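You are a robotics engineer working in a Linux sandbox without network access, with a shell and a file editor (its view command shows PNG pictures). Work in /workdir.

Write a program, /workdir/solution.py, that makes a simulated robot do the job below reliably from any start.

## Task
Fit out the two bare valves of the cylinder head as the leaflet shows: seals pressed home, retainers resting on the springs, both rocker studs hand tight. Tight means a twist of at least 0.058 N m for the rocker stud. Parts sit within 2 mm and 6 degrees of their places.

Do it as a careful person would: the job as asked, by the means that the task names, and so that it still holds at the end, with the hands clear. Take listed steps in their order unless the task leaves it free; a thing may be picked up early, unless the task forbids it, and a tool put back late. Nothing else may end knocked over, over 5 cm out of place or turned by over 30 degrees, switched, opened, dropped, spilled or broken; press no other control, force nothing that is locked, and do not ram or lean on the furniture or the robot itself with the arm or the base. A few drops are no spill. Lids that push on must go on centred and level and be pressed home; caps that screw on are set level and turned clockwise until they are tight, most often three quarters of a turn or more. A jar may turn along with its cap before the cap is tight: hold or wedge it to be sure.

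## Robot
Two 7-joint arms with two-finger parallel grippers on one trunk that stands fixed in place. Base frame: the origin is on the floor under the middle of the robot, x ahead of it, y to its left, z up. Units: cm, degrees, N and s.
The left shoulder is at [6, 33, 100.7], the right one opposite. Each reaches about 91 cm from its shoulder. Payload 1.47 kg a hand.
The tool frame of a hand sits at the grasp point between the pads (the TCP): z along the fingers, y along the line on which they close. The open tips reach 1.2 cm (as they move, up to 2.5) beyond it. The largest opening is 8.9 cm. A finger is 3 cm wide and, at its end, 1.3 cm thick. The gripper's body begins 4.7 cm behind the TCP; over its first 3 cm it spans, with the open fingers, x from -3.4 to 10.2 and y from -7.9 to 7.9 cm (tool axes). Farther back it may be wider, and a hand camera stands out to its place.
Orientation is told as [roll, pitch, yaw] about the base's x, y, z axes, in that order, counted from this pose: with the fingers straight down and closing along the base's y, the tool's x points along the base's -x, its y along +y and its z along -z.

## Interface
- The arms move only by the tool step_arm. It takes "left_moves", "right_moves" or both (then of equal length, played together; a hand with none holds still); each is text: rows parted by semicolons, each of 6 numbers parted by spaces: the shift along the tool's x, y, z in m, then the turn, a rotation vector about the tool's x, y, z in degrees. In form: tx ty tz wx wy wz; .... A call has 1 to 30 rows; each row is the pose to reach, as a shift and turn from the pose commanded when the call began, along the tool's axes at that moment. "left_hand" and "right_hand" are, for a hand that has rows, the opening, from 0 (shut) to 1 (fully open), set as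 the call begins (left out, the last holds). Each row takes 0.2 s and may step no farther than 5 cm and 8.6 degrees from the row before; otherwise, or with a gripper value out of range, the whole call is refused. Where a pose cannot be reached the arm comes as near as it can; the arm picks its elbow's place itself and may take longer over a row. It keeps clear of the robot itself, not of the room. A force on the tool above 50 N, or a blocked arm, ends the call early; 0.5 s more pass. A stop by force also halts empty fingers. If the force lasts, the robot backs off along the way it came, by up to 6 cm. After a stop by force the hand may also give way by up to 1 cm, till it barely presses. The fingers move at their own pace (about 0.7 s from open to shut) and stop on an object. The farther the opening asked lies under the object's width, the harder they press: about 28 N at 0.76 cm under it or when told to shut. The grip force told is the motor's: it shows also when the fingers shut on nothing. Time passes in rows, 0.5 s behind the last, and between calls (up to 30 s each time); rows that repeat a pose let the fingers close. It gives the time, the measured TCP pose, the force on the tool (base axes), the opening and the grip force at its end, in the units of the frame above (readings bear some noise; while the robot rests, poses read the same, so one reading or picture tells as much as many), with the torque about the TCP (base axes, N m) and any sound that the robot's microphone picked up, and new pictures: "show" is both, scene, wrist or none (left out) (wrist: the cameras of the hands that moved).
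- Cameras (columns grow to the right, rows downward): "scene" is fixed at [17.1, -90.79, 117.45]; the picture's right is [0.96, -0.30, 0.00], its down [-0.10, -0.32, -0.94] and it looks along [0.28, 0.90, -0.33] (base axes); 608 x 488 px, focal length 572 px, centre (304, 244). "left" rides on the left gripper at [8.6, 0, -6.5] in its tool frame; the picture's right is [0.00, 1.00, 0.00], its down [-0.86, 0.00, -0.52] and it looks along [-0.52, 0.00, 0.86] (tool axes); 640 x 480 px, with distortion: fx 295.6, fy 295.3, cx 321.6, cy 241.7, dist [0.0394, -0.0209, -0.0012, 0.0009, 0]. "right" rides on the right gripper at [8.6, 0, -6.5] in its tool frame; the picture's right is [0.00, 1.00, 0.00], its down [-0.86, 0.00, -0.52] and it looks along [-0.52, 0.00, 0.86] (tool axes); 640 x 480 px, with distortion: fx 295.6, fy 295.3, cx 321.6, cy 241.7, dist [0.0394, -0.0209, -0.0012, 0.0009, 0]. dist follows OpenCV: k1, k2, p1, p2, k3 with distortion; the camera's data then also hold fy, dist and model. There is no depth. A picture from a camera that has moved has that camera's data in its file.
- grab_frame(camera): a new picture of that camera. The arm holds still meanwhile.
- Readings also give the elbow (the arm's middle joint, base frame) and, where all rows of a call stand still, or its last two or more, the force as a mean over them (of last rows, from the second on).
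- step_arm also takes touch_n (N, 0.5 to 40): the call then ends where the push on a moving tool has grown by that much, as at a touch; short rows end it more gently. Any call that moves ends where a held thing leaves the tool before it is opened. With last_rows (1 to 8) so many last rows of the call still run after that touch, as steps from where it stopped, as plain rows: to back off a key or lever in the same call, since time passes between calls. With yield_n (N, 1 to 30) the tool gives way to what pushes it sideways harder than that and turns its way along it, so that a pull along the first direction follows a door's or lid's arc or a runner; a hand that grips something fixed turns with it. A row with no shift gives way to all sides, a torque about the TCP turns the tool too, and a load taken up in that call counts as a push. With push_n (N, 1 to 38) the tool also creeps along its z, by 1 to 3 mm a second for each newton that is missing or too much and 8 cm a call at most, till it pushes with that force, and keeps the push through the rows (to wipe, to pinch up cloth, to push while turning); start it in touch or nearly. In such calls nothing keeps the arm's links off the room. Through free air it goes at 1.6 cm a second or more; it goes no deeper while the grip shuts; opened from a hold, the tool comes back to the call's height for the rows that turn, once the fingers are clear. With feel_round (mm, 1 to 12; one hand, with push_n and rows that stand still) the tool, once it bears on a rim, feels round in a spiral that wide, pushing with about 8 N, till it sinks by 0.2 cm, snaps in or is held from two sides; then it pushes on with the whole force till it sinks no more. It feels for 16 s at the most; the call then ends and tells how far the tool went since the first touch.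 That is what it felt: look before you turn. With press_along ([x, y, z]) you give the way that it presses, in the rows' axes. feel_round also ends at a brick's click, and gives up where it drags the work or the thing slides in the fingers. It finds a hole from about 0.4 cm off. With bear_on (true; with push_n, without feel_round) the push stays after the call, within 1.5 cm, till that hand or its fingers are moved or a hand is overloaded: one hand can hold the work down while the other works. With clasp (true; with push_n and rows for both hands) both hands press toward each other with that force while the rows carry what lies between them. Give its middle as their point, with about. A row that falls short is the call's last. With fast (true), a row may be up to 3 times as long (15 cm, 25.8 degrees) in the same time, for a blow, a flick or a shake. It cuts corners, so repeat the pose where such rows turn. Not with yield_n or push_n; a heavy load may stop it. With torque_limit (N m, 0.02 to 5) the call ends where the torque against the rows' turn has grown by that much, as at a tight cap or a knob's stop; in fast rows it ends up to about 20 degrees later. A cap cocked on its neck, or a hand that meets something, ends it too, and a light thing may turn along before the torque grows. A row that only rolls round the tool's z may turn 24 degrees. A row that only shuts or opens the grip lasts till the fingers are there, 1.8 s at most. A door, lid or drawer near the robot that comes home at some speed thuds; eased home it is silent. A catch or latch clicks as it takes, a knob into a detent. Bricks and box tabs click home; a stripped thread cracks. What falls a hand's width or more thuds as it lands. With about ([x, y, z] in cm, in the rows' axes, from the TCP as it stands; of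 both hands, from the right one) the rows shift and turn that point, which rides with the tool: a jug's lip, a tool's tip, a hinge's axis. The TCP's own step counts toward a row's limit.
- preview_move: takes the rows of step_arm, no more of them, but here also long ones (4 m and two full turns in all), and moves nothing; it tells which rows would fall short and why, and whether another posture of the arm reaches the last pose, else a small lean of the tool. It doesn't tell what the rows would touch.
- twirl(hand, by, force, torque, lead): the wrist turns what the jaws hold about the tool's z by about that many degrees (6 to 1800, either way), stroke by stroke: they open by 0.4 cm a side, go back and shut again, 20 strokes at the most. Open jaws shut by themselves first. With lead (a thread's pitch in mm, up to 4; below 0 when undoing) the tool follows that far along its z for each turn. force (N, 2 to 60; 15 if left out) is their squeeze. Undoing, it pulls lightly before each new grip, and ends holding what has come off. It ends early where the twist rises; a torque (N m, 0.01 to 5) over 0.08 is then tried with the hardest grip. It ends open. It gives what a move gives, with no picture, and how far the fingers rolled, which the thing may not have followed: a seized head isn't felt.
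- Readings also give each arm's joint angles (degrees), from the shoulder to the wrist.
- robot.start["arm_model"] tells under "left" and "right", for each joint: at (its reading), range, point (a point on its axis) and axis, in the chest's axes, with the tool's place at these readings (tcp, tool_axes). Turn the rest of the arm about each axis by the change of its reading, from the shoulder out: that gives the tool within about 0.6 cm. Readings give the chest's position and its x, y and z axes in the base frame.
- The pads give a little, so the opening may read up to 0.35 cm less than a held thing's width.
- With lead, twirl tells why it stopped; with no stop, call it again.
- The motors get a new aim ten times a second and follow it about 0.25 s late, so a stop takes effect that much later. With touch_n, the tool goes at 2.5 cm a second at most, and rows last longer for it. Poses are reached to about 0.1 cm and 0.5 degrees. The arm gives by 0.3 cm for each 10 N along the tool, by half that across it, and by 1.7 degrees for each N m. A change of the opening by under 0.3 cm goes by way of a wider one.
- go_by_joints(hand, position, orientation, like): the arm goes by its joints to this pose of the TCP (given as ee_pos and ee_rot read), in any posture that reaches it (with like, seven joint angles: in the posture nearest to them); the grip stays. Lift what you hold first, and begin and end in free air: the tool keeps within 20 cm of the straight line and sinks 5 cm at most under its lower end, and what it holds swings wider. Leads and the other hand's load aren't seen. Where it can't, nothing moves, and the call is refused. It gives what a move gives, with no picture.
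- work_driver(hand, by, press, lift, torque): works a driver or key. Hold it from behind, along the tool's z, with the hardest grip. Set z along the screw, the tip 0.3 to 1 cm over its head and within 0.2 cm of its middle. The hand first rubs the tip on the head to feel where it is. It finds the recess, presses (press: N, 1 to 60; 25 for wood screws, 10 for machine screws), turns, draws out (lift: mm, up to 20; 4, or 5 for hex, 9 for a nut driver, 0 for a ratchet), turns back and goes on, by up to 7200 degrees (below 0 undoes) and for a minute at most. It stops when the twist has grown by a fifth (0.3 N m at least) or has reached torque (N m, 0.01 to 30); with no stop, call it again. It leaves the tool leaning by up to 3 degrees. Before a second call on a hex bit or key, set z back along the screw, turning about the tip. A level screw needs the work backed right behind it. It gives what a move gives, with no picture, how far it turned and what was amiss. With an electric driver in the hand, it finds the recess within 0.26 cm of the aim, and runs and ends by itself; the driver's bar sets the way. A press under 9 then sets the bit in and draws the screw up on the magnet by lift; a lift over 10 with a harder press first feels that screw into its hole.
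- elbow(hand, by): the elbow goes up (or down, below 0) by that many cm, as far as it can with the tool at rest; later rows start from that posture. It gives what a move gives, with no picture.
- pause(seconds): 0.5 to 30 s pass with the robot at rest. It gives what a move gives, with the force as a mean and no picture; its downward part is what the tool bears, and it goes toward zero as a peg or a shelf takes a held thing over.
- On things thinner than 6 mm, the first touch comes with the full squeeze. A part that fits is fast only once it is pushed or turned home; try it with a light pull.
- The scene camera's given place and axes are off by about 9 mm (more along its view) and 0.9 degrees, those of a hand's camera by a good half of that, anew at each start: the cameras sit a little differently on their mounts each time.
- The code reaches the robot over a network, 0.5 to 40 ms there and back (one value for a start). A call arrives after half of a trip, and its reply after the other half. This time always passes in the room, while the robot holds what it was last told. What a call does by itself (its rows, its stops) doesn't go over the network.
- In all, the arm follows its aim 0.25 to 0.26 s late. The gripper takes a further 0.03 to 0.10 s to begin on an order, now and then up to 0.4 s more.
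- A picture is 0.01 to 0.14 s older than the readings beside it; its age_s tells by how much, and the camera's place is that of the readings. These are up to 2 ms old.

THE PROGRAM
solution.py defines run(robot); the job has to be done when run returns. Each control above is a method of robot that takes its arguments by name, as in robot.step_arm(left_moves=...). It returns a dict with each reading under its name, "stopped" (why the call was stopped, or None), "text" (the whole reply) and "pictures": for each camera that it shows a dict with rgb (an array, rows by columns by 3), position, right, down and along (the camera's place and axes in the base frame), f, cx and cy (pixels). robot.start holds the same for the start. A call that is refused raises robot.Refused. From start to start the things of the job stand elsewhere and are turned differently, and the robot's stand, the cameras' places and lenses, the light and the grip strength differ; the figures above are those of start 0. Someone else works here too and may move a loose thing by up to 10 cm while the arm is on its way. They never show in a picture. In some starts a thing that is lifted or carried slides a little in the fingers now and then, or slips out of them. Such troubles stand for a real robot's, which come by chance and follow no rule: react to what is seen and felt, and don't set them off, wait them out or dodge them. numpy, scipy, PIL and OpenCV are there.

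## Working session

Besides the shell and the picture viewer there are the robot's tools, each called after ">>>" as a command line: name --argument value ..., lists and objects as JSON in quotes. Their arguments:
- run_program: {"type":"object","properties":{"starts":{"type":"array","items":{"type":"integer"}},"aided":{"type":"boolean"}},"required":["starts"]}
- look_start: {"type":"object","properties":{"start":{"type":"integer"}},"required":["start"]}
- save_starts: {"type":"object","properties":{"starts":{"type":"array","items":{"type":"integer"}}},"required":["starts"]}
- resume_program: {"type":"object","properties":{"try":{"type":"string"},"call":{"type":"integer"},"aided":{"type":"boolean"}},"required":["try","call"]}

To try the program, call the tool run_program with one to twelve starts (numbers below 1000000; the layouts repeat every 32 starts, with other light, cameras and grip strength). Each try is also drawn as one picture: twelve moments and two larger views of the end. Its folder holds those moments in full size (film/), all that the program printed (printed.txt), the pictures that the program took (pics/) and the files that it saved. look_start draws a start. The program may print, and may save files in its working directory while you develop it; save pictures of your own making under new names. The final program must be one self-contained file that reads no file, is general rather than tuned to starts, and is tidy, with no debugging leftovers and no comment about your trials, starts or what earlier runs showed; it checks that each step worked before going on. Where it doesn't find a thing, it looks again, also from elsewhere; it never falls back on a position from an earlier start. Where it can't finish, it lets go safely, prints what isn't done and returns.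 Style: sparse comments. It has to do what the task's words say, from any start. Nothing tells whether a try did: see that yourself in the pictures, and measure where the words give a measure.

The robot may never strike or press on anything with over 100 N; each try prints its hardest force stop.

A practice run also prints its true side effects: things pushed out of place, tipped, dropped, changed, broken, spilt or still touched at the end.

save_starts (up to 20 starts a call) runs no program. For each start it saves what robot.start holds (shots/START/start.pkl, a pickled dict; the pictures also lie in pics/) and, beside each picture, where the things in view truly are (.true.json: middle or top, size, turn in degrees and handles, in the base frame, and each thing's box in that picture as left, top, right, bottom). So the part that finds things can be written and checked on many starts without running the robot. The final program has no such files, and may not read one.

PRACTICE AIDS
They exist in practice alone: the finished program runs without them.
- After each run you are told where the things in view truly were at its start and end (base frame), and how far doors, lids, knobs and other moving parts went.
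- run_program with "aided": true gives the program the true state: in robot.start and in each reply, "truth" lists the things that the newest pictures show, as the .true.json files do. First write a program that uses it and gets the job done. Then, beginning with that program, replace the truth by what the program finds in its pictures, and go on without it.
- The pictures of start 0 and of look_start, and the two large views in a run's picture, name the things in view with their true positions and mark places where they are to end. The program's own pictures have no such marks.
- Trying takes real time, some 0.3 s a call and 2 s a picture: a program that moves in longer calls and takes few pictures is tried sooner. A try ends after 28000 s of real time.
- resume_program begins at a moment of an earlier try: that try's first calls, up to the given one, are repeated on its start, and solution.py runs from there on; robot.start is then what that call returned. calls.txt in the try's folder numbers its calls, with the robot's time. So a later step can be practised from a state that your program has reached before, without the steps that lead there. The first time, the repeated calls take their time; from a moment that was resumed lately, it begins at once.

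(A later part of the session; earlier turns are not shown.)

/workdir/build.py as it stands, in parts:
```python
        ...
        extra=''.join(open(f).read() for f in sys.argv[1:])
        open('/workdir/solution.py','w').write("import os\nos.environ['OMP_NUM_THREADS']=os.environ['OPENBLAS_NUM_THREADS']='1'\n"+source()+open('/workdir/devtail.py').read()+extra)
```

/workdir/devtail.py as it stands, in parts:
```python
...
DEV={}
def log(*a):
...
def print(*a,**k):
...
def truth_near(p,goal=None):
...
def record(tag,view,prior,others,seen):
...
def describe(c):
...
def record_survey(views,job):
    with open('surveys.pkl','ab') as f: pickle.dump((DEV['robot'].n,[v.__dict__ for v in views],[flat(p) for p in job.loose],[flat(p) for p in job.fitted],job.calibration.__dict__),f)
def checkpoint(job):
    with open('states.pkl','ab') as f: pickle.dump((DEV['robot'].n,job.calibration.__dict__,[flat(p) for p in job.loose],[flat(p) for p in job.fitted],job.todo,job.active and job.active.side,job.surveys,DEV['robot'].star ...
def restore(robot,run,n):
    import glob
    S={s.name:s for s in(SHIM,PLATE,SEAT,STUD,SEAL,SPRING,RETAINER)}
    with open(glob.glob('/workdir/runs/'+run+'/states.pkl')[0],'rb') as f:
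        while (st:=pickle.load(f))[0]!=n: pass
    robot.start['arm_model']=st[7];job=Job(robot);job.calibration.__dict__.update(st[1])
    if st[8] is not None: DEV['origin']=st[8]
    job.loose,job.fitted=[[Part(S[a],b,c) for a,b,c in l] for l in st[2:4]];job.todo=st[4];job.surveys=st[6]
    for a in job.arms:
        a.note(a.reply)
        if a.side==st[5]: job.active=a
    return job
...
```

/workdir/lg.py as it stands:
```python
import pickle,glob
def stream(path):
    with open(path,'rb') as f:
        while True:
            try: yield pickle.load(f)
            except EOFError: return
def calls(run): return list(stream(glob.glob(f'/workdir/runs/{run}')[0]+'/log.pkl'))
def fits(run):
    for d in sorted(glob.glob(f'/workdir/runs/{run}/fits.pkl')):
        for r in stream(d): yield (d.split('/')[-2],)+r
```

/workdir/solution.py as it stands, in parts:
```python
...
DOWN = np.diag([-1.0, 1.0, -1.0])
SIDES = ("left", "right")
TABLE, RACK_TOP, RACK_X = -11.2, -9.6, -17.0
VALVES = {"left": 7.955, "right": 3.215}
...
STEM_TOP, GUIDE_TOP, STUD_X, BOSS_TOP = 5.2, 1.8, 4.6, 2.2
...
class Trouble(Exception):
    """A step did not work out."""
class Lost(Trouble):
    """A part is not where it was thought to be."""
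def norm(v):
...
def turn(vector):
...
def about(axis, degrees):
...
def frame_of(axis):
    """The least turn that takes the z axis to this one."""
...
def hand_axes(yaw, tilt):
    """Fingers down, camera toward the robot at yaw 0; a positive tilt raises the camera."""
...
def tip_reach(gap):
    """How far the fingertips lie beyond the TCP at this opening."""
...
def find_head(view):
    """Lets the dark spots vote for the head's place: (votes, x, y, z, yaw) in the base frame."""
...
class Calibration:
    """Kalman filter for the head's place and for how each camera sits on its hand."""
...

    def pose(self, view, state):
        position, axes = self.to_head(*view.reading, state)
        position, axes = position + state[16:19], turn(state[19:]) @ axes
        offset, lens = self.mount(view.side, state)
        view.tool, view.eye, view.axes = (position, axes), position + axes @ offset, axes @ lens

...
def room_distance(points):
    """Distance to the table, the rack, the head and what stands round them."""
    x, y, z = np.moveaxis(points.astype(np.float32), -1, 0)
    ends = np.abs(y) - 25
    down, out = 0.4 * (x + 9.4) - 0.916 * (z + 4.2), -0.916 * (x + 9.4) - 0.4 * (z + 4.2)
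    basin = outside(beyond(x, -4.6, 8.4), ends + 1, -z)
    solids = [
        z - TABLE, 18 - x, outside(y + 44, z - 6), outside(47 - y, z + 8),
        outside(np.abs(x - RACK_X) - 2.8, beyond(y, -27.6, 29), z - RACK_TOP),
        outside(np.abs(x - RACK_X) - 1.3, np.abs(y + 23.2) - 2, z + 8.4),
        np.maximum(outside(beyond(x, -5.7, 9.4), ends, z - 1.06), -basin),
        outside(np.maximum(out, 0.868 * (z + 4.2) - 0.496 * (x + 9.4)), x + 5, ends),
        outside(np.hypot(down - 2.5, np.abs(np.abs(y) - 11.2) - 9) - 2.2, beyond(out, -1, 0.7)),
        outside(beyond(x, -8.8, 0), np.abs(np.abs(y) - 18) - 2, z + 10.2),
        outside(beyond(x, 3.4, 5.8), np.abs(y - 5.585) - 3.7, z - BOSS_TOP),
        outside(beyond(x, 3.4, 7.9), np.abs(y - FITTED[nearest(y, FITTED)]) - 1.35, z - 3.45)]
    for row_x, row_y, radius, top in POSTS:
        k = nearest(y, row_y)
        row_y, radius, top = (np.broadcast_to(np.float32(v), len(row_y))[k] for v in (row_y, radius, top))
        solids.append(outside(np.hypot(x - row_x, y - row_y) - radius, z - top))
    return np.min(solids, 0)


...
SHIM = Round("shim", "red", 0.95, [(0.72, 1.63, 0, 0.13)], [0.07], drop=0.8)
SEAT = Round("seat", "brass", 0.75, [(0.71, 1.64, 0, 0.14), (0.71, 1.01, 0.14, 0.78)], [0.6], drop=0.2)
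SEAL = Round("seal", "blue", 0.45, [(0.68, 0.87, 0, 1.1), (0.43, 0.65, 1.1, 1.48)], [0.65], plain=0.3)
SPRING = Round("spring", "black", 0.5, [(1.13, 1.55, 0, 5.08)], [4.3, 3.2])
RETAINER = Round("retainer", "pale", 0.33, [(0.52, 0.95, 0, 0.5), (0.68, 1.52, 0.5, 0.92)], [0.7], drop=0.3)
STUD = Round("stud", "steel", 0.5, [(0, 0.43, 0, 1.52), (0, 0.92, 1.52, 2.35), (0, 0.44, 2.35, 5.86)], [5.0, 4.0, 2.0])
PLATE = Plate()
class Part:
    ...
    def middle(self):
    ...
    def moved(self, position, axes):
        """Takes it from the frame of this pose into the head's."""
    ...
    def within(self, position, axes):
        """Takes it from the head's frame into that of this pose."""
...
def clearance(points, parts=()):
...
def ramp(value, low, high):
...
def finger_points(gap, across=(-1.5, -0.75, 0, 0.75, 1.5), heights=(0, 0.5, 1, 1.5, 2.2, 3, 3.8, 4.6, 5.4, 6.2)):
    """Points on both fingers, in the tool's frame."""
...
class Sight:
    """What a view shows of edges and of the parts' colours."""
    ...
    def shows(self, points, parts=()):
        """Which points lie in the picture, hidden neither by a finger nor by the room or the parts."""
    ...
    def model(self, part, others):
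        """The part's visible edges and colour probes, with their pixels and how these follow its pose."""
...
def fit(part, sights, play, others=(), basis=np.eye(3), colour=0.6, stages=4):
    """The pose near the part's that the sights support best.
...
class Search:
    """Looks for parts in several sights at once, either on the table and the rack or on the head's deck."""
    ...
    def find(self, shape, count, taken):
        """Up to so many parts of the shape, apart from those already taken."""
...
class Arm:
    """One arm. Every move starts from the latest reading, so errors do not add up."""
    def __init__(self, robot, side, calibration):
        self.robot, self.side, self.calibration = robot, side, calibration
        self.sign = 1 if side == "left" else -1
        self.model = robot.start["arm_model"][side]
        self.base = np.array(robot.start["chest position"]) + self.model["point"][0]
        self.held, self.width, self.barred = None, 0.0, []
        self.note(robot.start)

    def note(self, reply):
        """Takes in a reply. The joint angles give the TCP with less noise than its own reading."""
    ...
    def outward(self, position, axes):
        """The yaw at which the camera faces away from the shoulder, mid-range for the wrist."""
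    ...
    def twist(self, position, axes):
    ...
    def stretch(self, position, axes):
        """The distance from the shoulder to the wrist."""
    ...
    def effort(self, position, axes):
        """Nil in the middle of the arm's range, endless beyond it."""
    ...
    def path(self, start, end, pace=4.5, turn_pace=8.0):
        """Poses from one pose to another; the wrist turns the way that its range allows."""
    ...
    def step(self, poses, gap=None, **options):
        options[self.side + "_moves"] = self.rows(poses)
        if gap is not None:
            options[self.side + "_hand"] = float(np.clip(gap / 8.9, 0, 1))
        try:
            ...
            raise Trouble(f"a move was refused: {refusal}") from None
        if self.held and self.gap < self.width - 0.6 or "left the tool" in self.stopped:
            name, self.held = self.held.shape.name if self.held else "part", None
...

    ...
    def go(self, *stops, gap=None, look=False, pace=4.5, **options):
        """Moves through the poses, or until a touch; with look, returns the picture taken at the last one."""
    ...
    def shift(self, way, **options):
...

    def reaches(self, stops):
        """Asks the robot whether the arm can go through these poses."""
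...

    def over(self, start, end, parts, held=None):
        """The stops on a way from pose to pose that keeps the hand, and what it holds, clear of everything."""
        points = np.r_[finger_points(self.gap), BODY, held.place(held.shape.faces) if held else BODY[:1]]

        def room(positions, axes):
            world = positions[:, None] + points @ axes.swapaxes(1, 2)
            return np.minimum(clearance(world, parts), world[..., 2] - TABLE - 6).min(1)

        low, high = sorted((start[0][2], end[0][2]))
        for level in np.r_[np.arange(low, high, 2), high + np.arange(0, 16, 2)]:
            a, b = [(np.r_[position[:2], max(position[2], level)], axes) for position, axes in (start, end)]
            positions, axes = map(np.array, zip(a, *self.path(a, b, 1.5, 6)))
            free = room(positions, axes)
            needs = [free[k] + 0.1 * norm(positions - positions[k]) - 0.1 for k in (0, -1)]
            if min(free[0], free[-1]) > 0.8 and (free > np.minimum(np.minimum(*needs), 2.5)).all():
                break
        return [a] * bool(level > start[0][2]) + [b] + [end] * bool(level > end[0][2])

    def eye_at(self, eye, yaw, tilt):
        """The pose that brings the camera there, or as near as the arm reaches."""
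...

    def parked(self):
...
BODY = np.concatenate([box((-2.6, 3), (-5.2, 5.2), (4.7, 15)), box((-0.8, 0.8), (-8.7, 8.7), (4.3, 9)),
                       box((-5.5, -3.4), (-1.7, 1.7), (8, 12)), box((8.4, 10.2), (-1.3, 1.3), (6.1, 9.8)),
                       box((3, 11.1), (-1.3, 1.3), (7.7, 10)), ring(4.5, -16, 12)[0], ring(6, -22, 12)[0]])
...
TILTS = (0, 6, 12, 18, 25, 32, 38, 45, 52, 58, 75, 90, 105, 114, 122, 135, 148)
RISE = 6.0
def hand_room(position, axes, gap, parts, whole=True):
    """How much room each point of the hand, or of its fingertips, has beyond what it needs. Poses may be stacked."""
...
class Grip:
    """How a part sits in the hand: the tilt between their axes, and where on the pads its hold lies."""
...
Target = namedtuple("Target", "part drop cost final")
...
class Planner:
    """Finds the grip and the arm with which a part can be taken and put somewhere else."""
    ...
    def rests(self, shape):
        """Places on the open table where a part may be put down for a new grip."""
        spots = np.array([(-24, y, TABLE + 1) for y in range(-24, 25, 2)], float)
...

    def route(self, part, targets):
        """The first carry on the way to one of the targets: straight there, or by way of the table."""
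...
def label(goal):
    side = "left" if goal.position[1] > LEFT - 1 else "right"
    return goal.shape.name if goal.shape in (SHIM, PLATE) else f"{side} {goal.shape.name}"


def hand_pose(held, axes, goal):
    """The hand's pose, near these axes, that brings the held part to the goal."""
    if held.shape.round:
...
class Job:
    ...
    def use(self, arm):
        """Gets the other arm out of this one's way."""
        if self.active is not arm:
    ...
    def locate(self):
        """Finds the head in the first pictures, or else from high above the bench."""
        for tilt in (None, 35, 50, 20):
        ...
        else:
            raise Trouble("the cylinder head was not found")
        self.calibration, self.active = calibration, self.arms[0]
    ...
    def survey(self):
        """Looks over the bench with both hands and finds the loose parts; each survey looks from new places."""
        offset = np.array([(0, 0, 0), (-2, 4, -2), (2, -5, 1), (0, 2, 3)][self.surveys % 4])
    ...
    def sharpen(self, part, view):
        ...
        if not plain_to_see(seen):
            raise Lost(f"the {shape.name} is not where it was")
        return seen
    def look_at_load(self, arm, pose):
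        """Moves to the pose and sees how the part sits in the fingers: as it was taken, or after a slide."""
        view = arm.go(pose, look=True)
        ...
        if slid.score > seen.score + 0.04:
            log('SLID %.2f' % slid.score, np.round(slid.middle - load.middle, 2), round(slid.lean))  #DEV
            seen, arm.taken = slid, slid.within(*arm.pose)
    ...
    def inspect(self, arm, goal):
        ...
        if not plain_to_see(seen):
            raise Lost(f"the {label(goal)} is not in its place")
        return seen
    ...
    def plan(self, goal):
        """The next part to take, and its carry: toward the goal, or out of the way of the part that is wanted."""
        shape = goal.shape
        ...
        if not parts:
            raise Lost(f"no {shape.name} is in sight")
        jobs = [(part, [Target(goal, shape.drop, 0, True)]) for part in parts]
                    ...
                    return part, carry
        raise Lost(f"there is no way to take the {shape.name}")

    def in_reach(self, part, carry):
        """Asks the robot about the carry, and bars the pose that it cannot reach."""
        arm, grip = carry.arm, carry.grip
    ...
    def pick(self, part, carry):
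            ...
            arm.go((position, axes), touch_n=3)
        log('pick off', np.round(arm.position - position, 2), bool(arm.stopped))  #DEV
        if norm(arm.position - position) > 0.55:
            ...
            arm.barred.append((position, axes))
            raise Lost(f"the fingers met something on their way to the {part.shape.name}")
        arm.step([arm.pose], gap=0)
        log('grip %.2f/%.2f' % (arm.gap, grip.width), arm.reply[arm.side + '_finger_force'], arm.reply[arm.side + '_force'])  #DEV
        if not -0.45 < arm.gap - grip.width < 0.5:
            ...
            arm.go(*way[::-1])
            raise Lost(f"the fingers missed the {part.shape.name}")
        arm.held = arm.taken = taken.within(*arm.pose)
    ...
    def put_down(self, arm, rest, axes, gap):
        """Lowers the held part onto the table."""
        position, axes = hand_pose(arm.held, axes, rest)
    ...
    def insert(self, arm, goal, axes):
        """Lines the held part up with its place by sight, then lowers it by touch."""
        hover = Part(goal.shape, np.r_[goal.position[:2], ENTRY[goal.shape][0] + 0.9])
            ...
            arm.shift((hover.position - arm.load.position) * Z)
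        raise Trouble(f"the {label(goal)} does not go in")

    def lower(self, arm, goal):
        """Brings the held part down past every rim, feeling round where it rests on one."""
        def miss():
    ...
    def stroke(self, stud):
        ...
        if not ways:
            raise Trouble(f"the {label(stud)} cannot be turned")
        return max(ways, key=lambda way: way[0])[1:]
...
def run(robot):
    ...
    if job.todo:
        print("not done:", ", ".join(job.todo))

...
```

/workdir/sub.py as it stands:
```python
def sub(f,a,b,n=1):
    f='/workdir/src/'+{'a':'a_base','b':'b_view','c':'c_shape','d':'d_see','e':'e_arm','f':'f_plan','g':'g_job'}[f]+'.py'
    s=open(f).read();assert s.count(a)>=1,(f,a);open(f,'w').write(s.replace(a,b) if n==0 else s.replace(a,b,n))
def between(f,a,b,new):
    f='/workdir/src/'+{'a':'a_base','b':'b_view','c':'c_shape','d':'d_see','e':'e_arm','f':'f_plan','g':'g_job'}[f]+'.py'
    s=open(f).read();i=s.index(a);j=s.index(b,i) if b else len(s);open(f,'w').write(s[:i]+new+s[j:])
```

View /workdir/v/a.png

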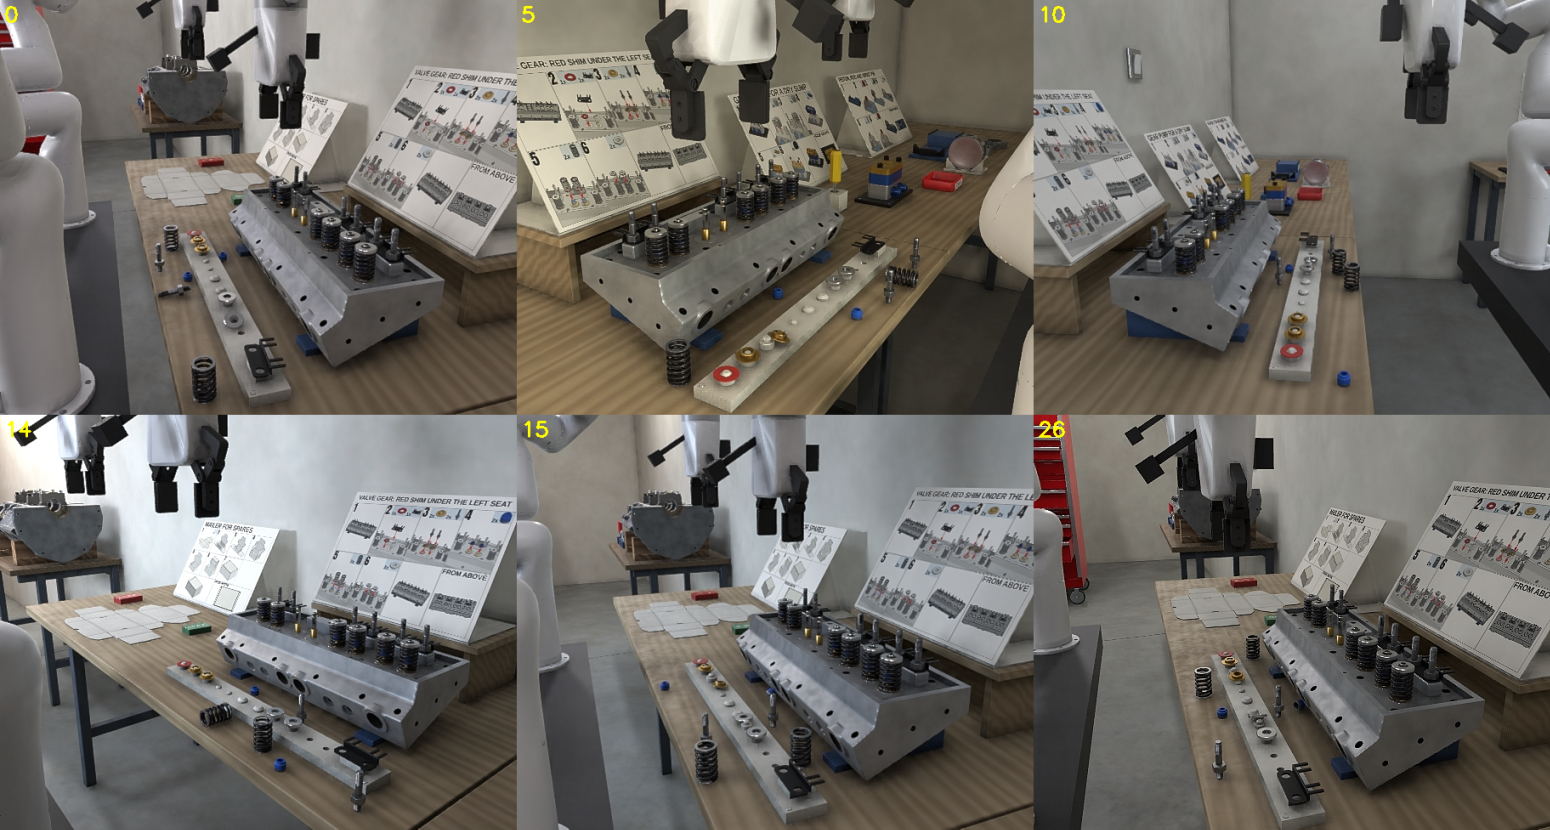

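```bash
cd /workdir && python3 -c "
import lg
for c in lg.calls('015_start10'):
    if c[0] in (345,): print({k:v for k,v in c[3].items() if k not in('text','truth') and not k.startswith(('left','right'))})
" ; python3 - <<'EOF'
from sub import *
sub('c',"z - TABLE, 18 - x,","z - TABLE, 0.9 * (19.5 + 0.4 * np.maximum(z, 0) - x),")
sub('c','[(0.52, 0.95, 0, 0.5), (0.68, 1.52, 0.5, 0.92)]','[(0.58, 0.92, 0, 0.47), (0.69, 1.51, 0.47, 0.95)]')
sub('c','[(0, 0.43, 0, 1.52), (0, 0.92, 1.52, 2.35), (0, 0.44, 2.35, 5.86)]','[(0, 0.43, 0, 1.5), (0, 0.92, 1.5, 2.28), (0, 0.43, 2.28, 5.85)]')
sub('b','''    def pose(self, view, state):''','''    def felt_height(self, height):
        gain = self.spread[2] / (self.spread[2, 2] + 0.04 ** 2)
        self.state, self.spread = self.state + gain * (height - self.state[2]), self.spread - np.outer(gain, self.spread[2])

    def pose(self, view, state):''')
between('e','    def over(self','    def eye_at','''    def over(self, start, end, parts, held=None):
        """The stops on a way from pose to pose that keeps the hand, and what it holds, clear of everything."""
        points = np.r_[finger_points(self.gap), BODY, held.place(held.shape.faces) if held else BODY[:1]]
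        low, high = sorted((start[0][2], end[0][2]))
        ways = []
        for level in np.r_[np.arange(low, high, 2), high + np.arange(0, 16, 2)]:
            a, b = [(np.r_[position[:2], max(position[2], level)], axes) for position, axes in (start, end)]
            positions, axes = map(np.array, zip(a, *self.path(a, b, 1.5, 6)))
            world = positions[:, None] + points @ axes.swapaxes(1, 2)
            free = np.minimum(clearance(world, parts), world[..., 2] - TABLE - 6).min(1)
            needs = np.minimum(*[free[k] + 0.1 * norm(positions - positions[k]) - 0.1 for k in (0, -1)])
            lack = max((np.clip(needs, 0.8, 2.5) - free).max(), 0) + ramp(self.stretch(positions, axes).max(), 64.2, 65)
            ways.append((lack + 0.01 * level, [a] * bool(level > start[0][2]) + [b] + [end] * bool(level > end[0][2])))
            if lack == 0:
                break
        return min(ways, key=lambda way: way[0])[1]

''')
sub('e','''    def reaches(self''','''    def settle(self, position, axes):
        """Goes to the pose until a touch, and again while it is off; tells how far off it remains."""
        for _ in range(3):
            self.go((position, axes), touch_n=3)
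            if self.stopped or np.abs(self.position - position).max() < 0.11:
                break
        return norm(self.position - position)

    def reaches(self''')
sub('e','''        if self.held and self.gap < self.width''','''        self.heard += str(self.reply.get("heard", ""))
        if self.held and self.gap < self.width''')
sub('e','''        self.held, self.width, self.barred = None, 0.0, []
''','''        self.held = self.taken = self.grip = None
        self.width, self.heard, self.barred = 0.0, "", []
''')
EOF
cat > src/g_job.py <<'EOF'
# ---------------------------------------------------------------- the job

LEFT, RIGHT = VALVES.values()
THREAD, LEAD = 1.1, 0.19
TIGHT = 0.08
# The parts in their places, in the leaflet's order; the studs as they stand before they are screwed in.
GOALS = [Part(shape, place) for shape, *place in [
    (SHIM, 0, LEFT, 0), (PLATE, STUD_X, (LEFT + RIGHT) / 2, BOSS_TOP),
    (SEAT, 0, LEFT, 0.15), (SEAT, 0, RIGHT, 0), (STUD, STUD_X, LEFT, 2.15), (STUD, STUD_X, RIGHT, 2.15),
    (SEAL, 0, LEFT, 1.05), (SEAL, 0, RIGHT, 1.05), (SPRING, 0, LEFT, 0.32), (SPRING, 0, RIGHT, 0.17),
    (RETAINER, 0, LEFT, 4.92), (RETAINER, 0, RIGHT, 4.77)]]
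STEPS = [*product(["fit"], GOALS[:6]), *product(["screw in", "tighten"], GOALS[4:6]), *product(["fit"], GOALS[6:])]
# For each shape: the height at which it first meets something on its way down, and how far
# above its place it may stop and still be past every rim for sure.
ENTRY = {SHIM: (STEM_TOP, 1.2), PLATE: (BOSS_TOP + 0.3, 0.3), SEAT: (STEM_TOP, 0.45), STUD: (2.5, -9),
         SEAL: (STEM_TOP, 2.0), SPRING: (STEM_TOP, 0.3), RETAINER: (5.4, 0.22)}


def label(goal):
    side = "left" if goal.position[1] > LEFT - 1 else "right"
    return goal.shape.name if goal.shape in (SHIM, PLATE) else f"{side} {goal.shape.name}"


def hand_pose(held, axes, goal):
    """The hand's pose, near these axes, that brings the held part to the goal."""
    if held.shape.round:
        frame = frame_of(axes @ held.axes[:, 2])
        axes = frame @ frame_of(goal.axes[:, 2] @ frame) @ frame.T @ axes
    else:
        axes = goal.axes @ held.axes.T
    return goal.position - axes @ held.position, axes


def likeliest(parts):
    return max(parts, key=lambda part: part.score)


def plain_to_see(part):
    return part.score > 0.6 * part.shape.sure or part.edge_score > 0.3


def misplacement(part, goal):
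    """How far the part is off sideways; for the plate, at the worse of its holes."""
    points = np.outer([0] if part.shape.round else [-2.37, 2.37], Y)
    return norm((part.place(points) - goal.place(points))[:, :2]).max()


class Job:
    def __init__(self, robot):
        self.robot, self.calibration = robot, Calibration(np.zeros(4), [])
        self.arms = [Arm(robot, side, self.calibration) for side in SIDES]
        self.active, self.loose, self.fitted, self.done = None, [], {}, set()
        self.surveys, self.fresh = 0, False

    @property
    def todo(self):
        return [step for step in STEPS if step not in self.done]

    def others(self, part=None):
        return [other for other in [*self.loose, *self.fitted.values()] if other is not part]

    def use(self, arm):
        """Gets the other arm out of this one's way."""
        if self.active is not arm:
            self.park()
            self.active = arm
            arm.note(arm.reply)

    def travel(self, arm, pose, **options):
        self.use(arm)
        return arm.go(*arm.over(arm.pose, pose, self.others(), arm.held), **options)

    def park(self):
        if self.active:
            self.travel(self.active, self.active.parked())
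        self.active = None

    # ------------------------------------------------------------ looking

    def locate(self):
        """Finds the head in the first pictures, or else from high above the bench."""
        for tilt in (None, 35, 50, 20):
            for arm in self.arms if tilt else ():
                arm.go((np.array([45, 20 * arm.sign, 115]), hand_axes(-20 * arm.sign, tilt - 20)), look=True)
            views = [arm.view() for arm in self.arms]
            found = sorted(((find_head(view), view) for view in views), key=lambda pair: -pair[0][0])
            if found[0][0][0] > 4:
                calibration = Calibration(found[0][0][1:], views)
                if max([calibration.place(view) for _, view in found]) > 4:
                    break
        else:
            raise Trouble("the cylinder head was not found")
        self.calibration, self.active = calibration, self.arms[0]
        for arm in self.arms:
            arm.calibration = calibration
            arm.note(arm.reply)

    def survey(self):
        """Looks over the bench with both hands and finds the loose parts; each survey looks from new places."""
        offset = np.array([(0, 0, 0), (-2, 4, -2), (2, -5, 1), (0, 2, 3)][self.surveys % 4])
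        self.surveys += 1
        views = []
        for arm in sorted(self.arms, key=lambda arm: (arm is self.active) == (self.surveys == 1)):
            s = arm.sign
            poses = [arm.eye_at(offset + (x, y * s, z), yaw * s, tilt) for x, y, z, yaw, tilt in [
                (-20, -6, 15, 90, 12), (-20, 15, 15, 90, 12), (-6, 9, 21, 130, 35), (-6, 5, 21, 230, 35),
                (-23, 12, 15, -90, 12), (-23, 33, 15, -90, 12)]]
            for pose in poses[::-1] if arm.twist(*arm.pose) * s > 0 else poses:
                try:
                    views.append(self.travel(arm, pose, gap=8.9, look=True))
                except Trouble as trouble:
                    print(trouble)
        for view in views:
            self.calibration.place(view, learn=False)
        sights = [Sight(view) for view in views]
        self.loose, self.fresh = [], True
        for deck in (False, True):
            wanted = [shape for shape in (SHIM, SEAL, SEAT, PLATE, SPRING, STUD, RETAINER) if self.missing(shape)]
            search = wanted and Search(sights, deck)
            for shape in wanted:
                found = search.find(shape, self.missing(shape), self.others())
                self.loose += [part for part in found if part.score > (1 + 0.2 * deck) * shape.sure]
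        log('survey', [v.holes for v in views], np.round(self.calibration.state[:3], 2), ' '.join('%s%.2f' % (p.shape.name[-4:], p.score) for p in self.loose))  #DEV
        record_survey(views, self)  #DEV

    def missing(self, shape):
        return sum(goal.shape is shape for goal in GOALS) - sum(part.shape is shape for part in self.others())

    def feel_height(self):
        """Touches the table at a free spot, as the pictures leave its height a millimetre unsure."""
        arm, spot = self.active, Planner(self.arms, self.loose, self.active).rests(SHIM)[0].part.position
        self.travel(arm, (spot + 9 * Z, hand_axes(arm.outward(spot, DOWN) + 90 * arm.sign, 0)), gap=0)
        arm.shift(-8 * Z, touch_n=2)
        log('felt', bool(arm.stopped), round(arm.reading[0][2] - tip_reach(0) - TABLE, 2), round(self.calibration.state[2], 2))  #DEV
        if arm.stopped and abs(arm.position[2] - tip_reach(0) - TABLE) < 0.6:
            self.calibration.felt_height(arm.reading[0][2] - tip_reach(0) - TABLE)
        arm.shift(7 * Z)

    def sharpen(self, part, view):
        """The loose part as a close view shows it; the parts round it must be where they were, too."""
        sight, others, shape = Sight(view), self.others(part), part.shape
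        for other in self.loose if not self.fresh else ():
            if other is not part and sight.shows(other.place(other.shape.faces) + 0.3 * Z, self.others(other)).mean() > 0.9:
                if fit(other, [sight], (0.2, 0.2, 0.05, 1, 1, 1), self.others(other), stages=2).score < 0.35 * other.shape.sure:
                    raise Lost(f"a {other.shape.name} is not where it was")
        if not sight.model(part, others):
            return part
        tilt = 5 if shape.height < 1 else 3 if 3 < part.lean < 177 else 0.3
        spin = 3 if shape is PLATE or 45 < part.lean < 135 else 0
        seen = likeliest(fit(part, [sight], (play, play, 0.03, tilt, tilt, spin), others) for play in (0.15, 0.45))
        record('pick', view, part, others, seen)  #DEV
        if not plain_to_see(seen):
            raise Lost(f"the {shape.name} is not where it was")
        return seen

    def look_at_load(self, arm, pose, doubt=False):
        """Moves to the pose and sees how the part sits in the fingers: as it was taken, or after a slide."""
        view = arm.go(pose, look=True)
        sights, others, load = [Sight(view)], self.others(), arm.taken.moved(*arm.pose)
        shape = load.shape
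        seen = fit(load, sights, (0.12, 0.04, 0.05, 0.4, 2 if shape.height < 1 else 0.6, 0.3), others, arm.axes)
        play = (0.12, 0.05, 0.2, 0.4, 0.6, 0) if shape is STUD and not doubt else (0.25, 0.05, 0.2, 1, 5, 1)
        slid = likeliest(fit(Part(shape, load.position - drop * Z, load.axes), sights, play, others, arm.axes)
                         for drop in (0, 0.45, 0.9))
        record('held', view, load, others, seen)  #DEV
        if slid.score > seen.score + (0.02 if doubt else 0.06):
            log('SLID %.2f' % slid.score, np.round(slid.middle - load.middle, 2), round(slid.lean))  #DEV
            seen = slid
        arm.held = seen.within(*arm.pose)

    def inspect(self, goal, view):
        """The part at this place as the view shows it, and whether it sits right."""
        shape, sights = goal.shape, [Sight(view)]
        others = [part for part in self.others() if part.shape is not shape or misplacement(part, goal) > 1]
        if shape is PLATE:
            seen = likeliest(fit(goal, sights, (play, play, 0.02, 0.5, 0.5, 10 * play), others) for play in (0.15, 0.45))
        else:
            seen = fit(goal, sights, (0.05, 0.05, 0.1, 1.5, 1.5, 0), others)
            high = likeliest(fit(Part(shape, goal.position + lift * Z), sights, (0.1, 0.1, 0.2, 6, 6, 0), others)
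                             for lift in np.arange(0.35, ENTRY[shape][0] - goal.position[2] + 0.4, 0.6))
            seen = high if high.score > seen.score + 0.06 else seen
        record('placed', view, goal, others, seen)  #DEV
        if not plain_to_see(seen):
            raise Lost(f"the {label(goal)} is not in its place")
        return seen, misplacement(seen, goal) < 0.2 and seen.position[2] < goal.position[2] + 0.25 and seen.lean < 6

    # ------------------------------------------------------------ handling

    def plan(self, goal):
        """The next part to take, and its carry: toward the goal, or out of the way of the part that is wanted."""
        shape = goal.shape
        parts = sorted((part for part in self.loose if part.shape is shape),
                       key=lambda part: (norm(part.position[:2] - goal.position[:2]) > 1, part.lean > 35))
        if not parts:
            raise Lost(f"no {shape.name} is in sight")
        jobs = [(part, [Target(goal, shape.drop, 0, True)]) for part in parts]
        near = sorted(self.loose, key=lambda other: norm(other.middle - parts[0].middle))
        jobs += [(other, []) for other in near[1:] if norm(other.middle - parts[0].middle) < 7]
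        for part, targets in jobs:
            planner = Planner(self.arms, self.others(part), self.active)
            for _ in range(8):
                carry = planner.route(part, targets)
                if not carry:
                    break
                log('plan', describe(carry))  #DEV
                if self.in_reach(part, carry):
                    return part, carry
        raise Lost(f"there is no way to take the {shape.name}")

    def in_reach(self, part, carry):
        """Asks the robot about the carry, and bars the pose that it cannot reach."""
        arm, grip = carry.arm, carry.grip
        self.use(arm)
        pick, place = grip.pose(carry.part, carry.pick.spin), grip.pose(carry.target.part, carry.place.spin)
        before, after, above = [(pose[0] + way[-1], pose[1]) for pose, way in (
            (pick, carry.pick.empty), (pick, carry.pick.laden), (place, carry.place.laden))]
        first = arm.over(arm.pose, before, self.others()) + [pick, after]
        if arm.reaches(first + arm.over(after, above, self.others(part), carry.part.within(*pick)) + [place]):
            return True
        arm.barred.append(place if arm.reaches(first) else pick)
        return False

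    def pick(self, part, carry):
        arm, grip, access = carry.arm, carry.grip, carry.pick
        position, axes = grip.pose(carry.part, access.spin)
        seen = self.sharpen(part, self.travel(arm, (position + access.empty[-1], axes), gap=access.gap, look=True))
        self.loose[self.loose.index(part)], self.fresh = seen, False
        taken = carry.part.within(part.position, part.axes).moved(seen.position, seen.axes)
        position, axes = hand_pose(carry.part.within(position, axes), axes, taken)
        way = [(position + offset, axes) for offset in access.empty[:0:-1]]
        arm.go(*way[1:], (position + access.empty[1] * min(1, 1.2 / norm(access.empty[1])), axes), touch_n=3)
        if not arm.stopped:
            flat = part.shape is SHIM and hand_room(position, axes, grip.width, (), False).min() < 0.1
            arm.settle(position - 0.4 * flat * Z, axes)
        log('pick off', np.round(arm.position - position, 2), bool(arm.stopped))  #DEV
        if norm(arm.position - position) > 0.55:
            arm.go(*[pose for pose in way[::-1] if pose[0][2] > arm.position[2]], touch_n=6)
            arm.barred.append((position, axes))
            raise Lost(f"the fingers met something on their way to the {part.shape.name}")
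        arm.step([arm.pose], gap=0)
        log('grip %.2f/%.2f' % (arm.gap, grip.width), arm.reply[arm.side + '_finger_force'], arm.reply[arm.side + '_force'])  #DEV
        if not -0.45 < arm.gap - grip.width < 0.5:
            arm.step([arm.pose], gap=access.gap)
            arm.go(*way[::-1], touch_n=6)
            raise Lost(f"the fingers missed the {part.shape.name}")
        arm.held = arm.taken = taken.within(*arm.pose)
        arm.held.position[1] -= arm.held.middle[1]
        arm.width, arm.grip = arm.gap, grip
        self.loose.remove(seen)
        way = [(position + offset, axes) for offset in access.laden[1:]]
        try:
            arm.go(*way, pace=2)
        except Lost:
            arm.go(*[pose for pose in way if pose[0][2] > arm.position[2]], touch_n=6)
            raise

    def release(self, arm, gap):
        arm.held = None
        arm.step([arm.pose], gap=gap)

    def put_down(self, arm, rest, place):
        """Lowers the held part onto the table."""
        position, axes = hand_pose(arm.held, arm.grip.pose(rest, place.spin)[1], rest)
        self.travel(arm, (position + 4 * Z, axes))
        self.look_at_load(arm, (position + 2 * Z, axes))
        position, axes = hand_pose(arm.held, axes, rest)
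        arm.go((position + 0.8 * Z, axes), (position - 0.5 * Z, axes), touch_n=2)
        self.loose.append(Part(rest.shape, np.r_[arm.load.position[:2], rest.position[2]], rest.axes))
        log('put down', np.round(arm.load.position - rest.position, 2), truth_near(arm.load, rest))  #DEV
        self.release(arm, place.gap)
        arm.shift(RISE * Z)

    def insert(self, arm, goal, axes):
        """Lines the held part up with its place by sight, then lowers it by touch."""
        hover = Part(goal.shape, np.r_[goal.position[:2], ENTRY[goal.shape][0] + 1.1])
        position, axes = hand_pose(arm.held, axes, hover)
        self.travel(arm, (position + 2.5 * Z, axes))
        for attempt in range(3):
            for _ in range(3):
                self.look_at_load(arm, hand_pose(arm.held, axes, hover), attempt > 0)
                if norm(arm.load.position[:2] - goal.position[:2]) < 0.25 and arm.load.lean < 3:
                    break
            arm.settle(*hand_pose(arm.held, axes, Part(goal.shape, hover.position - 0.6 * Z)))
            if self.lower(arm, goal):
                return
            arm.shift((hover.position - arm.load.position) * Z)
        raise Trouble(f"the {label(goal)} does not go in")

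    def lower(self, arm, goal):
        """Brings the held part down past every rim, feeling round where it rests on one."""
        def miss():
            log('  low', np.round(arm.load.position - goal.position, 2), arm.stopped[-90:-45], arm.heard, arm.reply[arm.side + '_force'], truth_near(arm.load, goal))  #DEV
            return arm.load.position - goal.position

        def press(force, aim=0.0):
            arm.shift(-miss() * [aim, aim, 1] - 0.6 * Z, touch_n=force, pace=1.5)

        shape, slack, arm.heard = goal.shape, ENTRY[goal.shape][1], ""
        press(3, 0.6)
        if shape is PLATE:
            for _ in range(6):
                if norm(miss()[:2]) < 0.09:
                    break
                arm.shift(0.3 * Z - 0.6 * miss() * [1, 1, 0])
                press(2)
            return miss()[2] < slack
        for _ in range(3):
            before = miss()[2]
            if before < slack:
                break
            arm.step([arm.pose] * 2, push_n=6, feel_round=3, press_along=list(-Z @ arm.axes))
            if miss()[2] > before - 0.15:
                break
        if shape is SEAL:
            if miss()[2] < slack and "snap" not in arm.heard:
                press(16)
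            return "snap" in arm.heard or miss()[2] < 0.15
        if shape is STUD:
            return "two sides" in arm.stopped and miss()[2] < 0.9 and norm(miss()[:2]) < 0.5
        return miss()[2] < max(slack, 0.3)

    def fit_in(self, goal):
        """Does one carry toward the goal; tells whether the part is in its place now."""
        part, carry = self.plan(goal)
        arm = carry.arm
        self.pick(part, carry)
        if not carry.target.final:
            self.put_down(arm, carry.target.part, carry.place)
            return False
        self.insert(arm, goal, carry.grip.pose(goal, carry.place.spin)[1])
        self.release(arm, carry.place.gap)
        view = arm.go((np.r_[arm.position[:2], max(arm.position[2] + 5, 11)], arm.axes), look=True)
        seen, right = self.inspect(goal, view)
        if right or "snap" in arm.heard:
            self.fitted[goal] = Part(goal.shape, goal.position)
        else:
            self.loose.append(seen)
        return goal in self.fitted

    def clear(self):
        """After a mishap: lifts the hand, and sets what it still holds down on the table."""
        arm = self.active
        if not arm:
            return
        if not arm.held and arm.gap > 0.3:
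            arm.step([arm.pose], gap=arm.gap + 0.5)
        arm.shift(Z * np.clip(12 - arm.position[2], 0.1, 7), touch_n=8)
        if arm.held:
            planner = Planner([arm], self.others(), arm)
            for rest in planner.rests(arm.held.shape):
                if place := planner.access(rest.part, arm.grip, arm, 0.6):
                    return self.put_down(arm, rest.part, place)
            arm.shift(Z * (TABLE - arm.position[2]), touch_n=3)
            self.release(arm, arm.gap + 1)
            arm.shift(RISE * Z)

    # ------------------------------------------------------------ screwing

    def stroke(self, stud, grips, yaws, gap, sink=0.0):
        """The arm and the grip that can turn the stud farthest at a time, with the first yaw and the span."""
        ways = []
        spins = np.array([about(Z, yaw) for yaw in yaws])
        for grip in grips:
            positions, axes = grip.pose(stud, spins)
            roomy = hand_room(positions - sink * Z, axes, gap, self.others(stud)).min(1) > 0.03
            for arm in self.arms:
                free = roomy & (arm.effort(positions + Z, axes) < 1.3) & (np.abs(arm.twist(positions, axes)) < 120)
                for start, end in np.flatnonzero(np.diff(np.r_[0, free, 0])).reshape(-1, 2):
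                    if (span := min(yaws[start] - yaws[end - 1], 165)) > 25:
                        ways.append((np.log(span) - grip.tilt / 70 + 0.03 * (arm is self.active),
                                     arm, grip, (yaws[start] + yaws[end - 1] + span) / 2, span))
        if not ways:
            raise Trouble(f"the {label(stud)} cannot be turned")
        log('stroke', [(w[1].side, w[2].tilt, int(w[3]), int(w[4])) for w in [max(ways, key=lambda way: way[0])]])  #DEV
        return max(ways, key=lambda way: way[0])[1:]

    def turn_stud(self, arm, stud, degrees, lead=0.0, **options):
        """Turns the hand clockwise about the stud, following the thread's lead."""
        (position, axes), centre = arm.pose, stud.position
        steps = np.linspace(0, degrees, 1 + int(np.ceil(abs(degrees) / (20 if options.get("fast") else 8.3))))[1:]
        arm.step([(centre + about(Z, -a) @ (position - centre) - lead * a / 360 * Z, about(Z, -a) @ axes) for a in steps], **options)
        if arm.stopped:
            raise Trouble(f"the hand was held up at the {label(stud)}: {arm.stopped}")

    def take_hold(self, arm, stud, pose, width):
        if arm.go(pose, touch_n=4) or norm(arm.position - pose[0]) > 0.5:
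            raise Trouble(f"the fingers met something at the {label(stud)}")
        arm.step([arm.pose], gap=0)
        if abs(arm.gap - width) > 0.35:
            raise Trouble(f"the fingers missed the {label(stud)}")

    def screw_in(self, goal):
        """Runs the stud down by its shank, on which the fingers slip once it is seated."""
        stud, down = self.fitted[goal], Part(STUD, goal.position - THREAD * Z)
        grips = [Grip(STUD, STUD.holds[0], tilt, 0.9, 0) for tilt in TILTS[:9]]
        arm, grip, first, span = self.stroke(goal, grips, np.arange(360, 0, -5), 2.2, THREAD) if False else self.stroke(
            stud, grips, np.arange(360, 0, -5), 2.2, stud.position[2] - down.position[2])
        position, axes = grip.pose(stud, about(Z, first))
        self.travel(arm, (position + 3.5 * Z, axes), gap=1.9)
        left = stud.position[2] - down.position[2]
        for turned in np.arange(0, left / LEAD * 360 + 160, span):
            self.take_hold(arm, stud, (position - min(LEAD * turned / 360, left) * Z, axes), grip.width)
            self.turn_stud(arm, stud, span, LEAD)
            arm.step([arm.pose], gap=1.9)
            self.turn_stud(arm, stud, -span, fast=True)
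        seen, right = self.inspect(down, arm.shift(5 * Z, look=True))
        log('screwed', truth_near(seen, down))  #DEV
        stud.position[2] = down.position[2] if right else min(seen.position[2], goal.position[2])
        return right

    def twist_on(self, arm, stud, count):
        """The mean torque with which the stud resists the hand, in N m."""
        replies = [arm.reply] + [self.robot.pause(seconds=0.5) for _ in range(count - 1)]
        lever = turn(Z * self.calibration.state[3]) @ (arm.position - stud.position) / 100
        return np.mean([reply[arm.side + "_torque"][2] + np.cross(lever, reply[arm.side + "_force"])[2] for reply in replies])

    def tighten(self, goal):
        """Turns the stud by its hexagon, with the fingers' corners, until it holds the twist."""
        stud = self.fitted[goal]
        grips = [Grip(STUD, (1.72 + tilt / 43, 1.85, 1.5, 2.3), tilt, 0, -1.15) for tilt in range(0, 22, 3)]
        arm, grip, first, span = self.stroke(stud, grips, np.arange(207, 152, -2), 2.1)
        position, axes = grip.pose(stud, about(Z, first))
        self.travel(arm, (position + 5 * Z, axes), gap=2.6, look=True)
        arm.go((position + 1.5 * Z, axes), touch_n=3)
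        arm.settle(position + 1.2 * Z, axes)
        arm.settle(position, axes)
        log('hex off', np.round(arm.position - position, 2), bool(arm.stopped))  #DEV
        self.take_hold(arm, stud, arm.pose if norm(arm.position - position) < 0.35 else (position, axes), grip.width)
        tight = False
        for _ in range(round(span / 5)):
            self.turn_stud(arm, stud, 5)
            log('  hex %.3f' % self.twist_on(arm, stud, DEV.get('hexn', 1)), arm.gap, arm.heard, arm.reply[arm.side + '_force'], [t['yaw'] for t in arm.reply.get('truth', []) if 'stud' in t['name'] and abs(t['centre'][1] - self.calibration.state[1] - stud.position[1]) < 1])  #DEV
            if tight := self.twist_on(arm, stud, 1) > TIGHT - 0.03 and self.twist_on(arm, stud, 5) > TIGHT and not DEV.get('hexn'):
                break
        arm.step([arm.pose], gap=2.5)
        arm.shift(6 * Z, touch_n=6)
        if not tight and not DEV.get('hexn'):
            self.done.remove(("screw in", goal))
        return tight or DEV.get('hexn')

    # ------------------------------------------------------------ the order of things

    def work(self):
        """Takes the first step that is open, again and again; after a mishap it looks over the bench anew."""
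        actions, patience = {"fit": self.fit_in, "screw in": self.screw_in, "tighten": self.tighten}, dict.fromkeys(STEPS, 12)
        while self.todo and patience[step := self.todo[0]] > 0:
            checkpoint(self)  #DEV
            patience[step] -= 1
            try:
                if actions[step[0]](step[1]):
                    self.done.add(step)
                    for arm in self.arms:
                        arm.barred = []
            except Trouble as trouble:
                print(trouble)
                patience[step] -= 1.5
                self.clear()
                self.survey()


def run(robot):
    job = Job(robot)
    try:
        job.locate()
        job.survey()
        job.feel_height()
        job.work()
    except Trouble as trouble:
        print(trouble)
    try:
        job.clear()
        job.park()
    except Trouble as trouble:
        print(trouble)
    if job.todo:
        print("not done:", ", ".join(f"{verb} the {label(goal)}" for verb, goal in job.todo))
EOF
python3 - <<'EOF'
from sub import *
sub('g','''self.stroke(goal, grips, np.arange(360, 0, -5), 2.2, THREAD) if False else self.stroke(
            stud, grips, np.arange(360, 0, -5), 2.2, stud.position[2] - down.position[2])
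        position''','''self.stroke(stud, grips, np.arange(360, 0, -5), 2.2, left)
        position''')
sub('g','''        left = stud.position[2] - down.position[2]
        for turned''','''        for turned''')
sub('g','''        grips = [Grip(STUD, STUD.holds[0]''','''        left = stud.position[2] - down.position[2]
        grips = [Grip(STUD, STUD.holds[0]''')
s=open('devtail.py').read()
s=s.replace("[flat(p) for p in job.fitted],job.calibration","[flat(p) for p in job.fitted.values()],job.calibration")
s=s.replace("[flat(p) for p in job.fitted],job.todo,","{GOALS.index(g):flat(p) for g,p in job.fitted.items()},[STEPS.index(s) for s in job.done],")
s=s.replace("job.loose,job.fitted=[[Part(S[a],b,c) for a,b,c in l] for l in st[2:4]];job.todo=st[4];","job.loose=[Part(S[a],b,c) for a,b,c in st[2]];job.fitted={GOALS[k]:Part(S[a],b,c) for k,(a,b,c) in st[3].items()};job.done={STEPS[k] for k in st[4]};")
open('devtail.py','w').write(s)
EOF
cat > x1.py <<'EOF'

DEV['hexn']=4
STEPS[:]=[STEPS[k] for k in (1,4,6,8)]
EOF
python3 build.py x1.py; python3 -c "import ast;ast.parse(open('solution.py').read())"
```

```text
{'stopped': 'stopped in row 2 (right hand): it sank and bears again, or is held from two sides; the commanded pose is now the measured one', 't': 645.9, 'the right tool went since the first touch': [0.01, -0.05, -0.09], 'chest position': [-0.0, 0.01, 100.71], 'chest axes': [[1.0, 0.0, 0.0], [0.0, 1.0, 0.0], [0.0, 0.0, 1.0]], 'heard': 'snap', 'stopped in row 2 (right hand)': 'it sank and bears again, or is held from two sides; the commanded pose is now the measured one'}
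```

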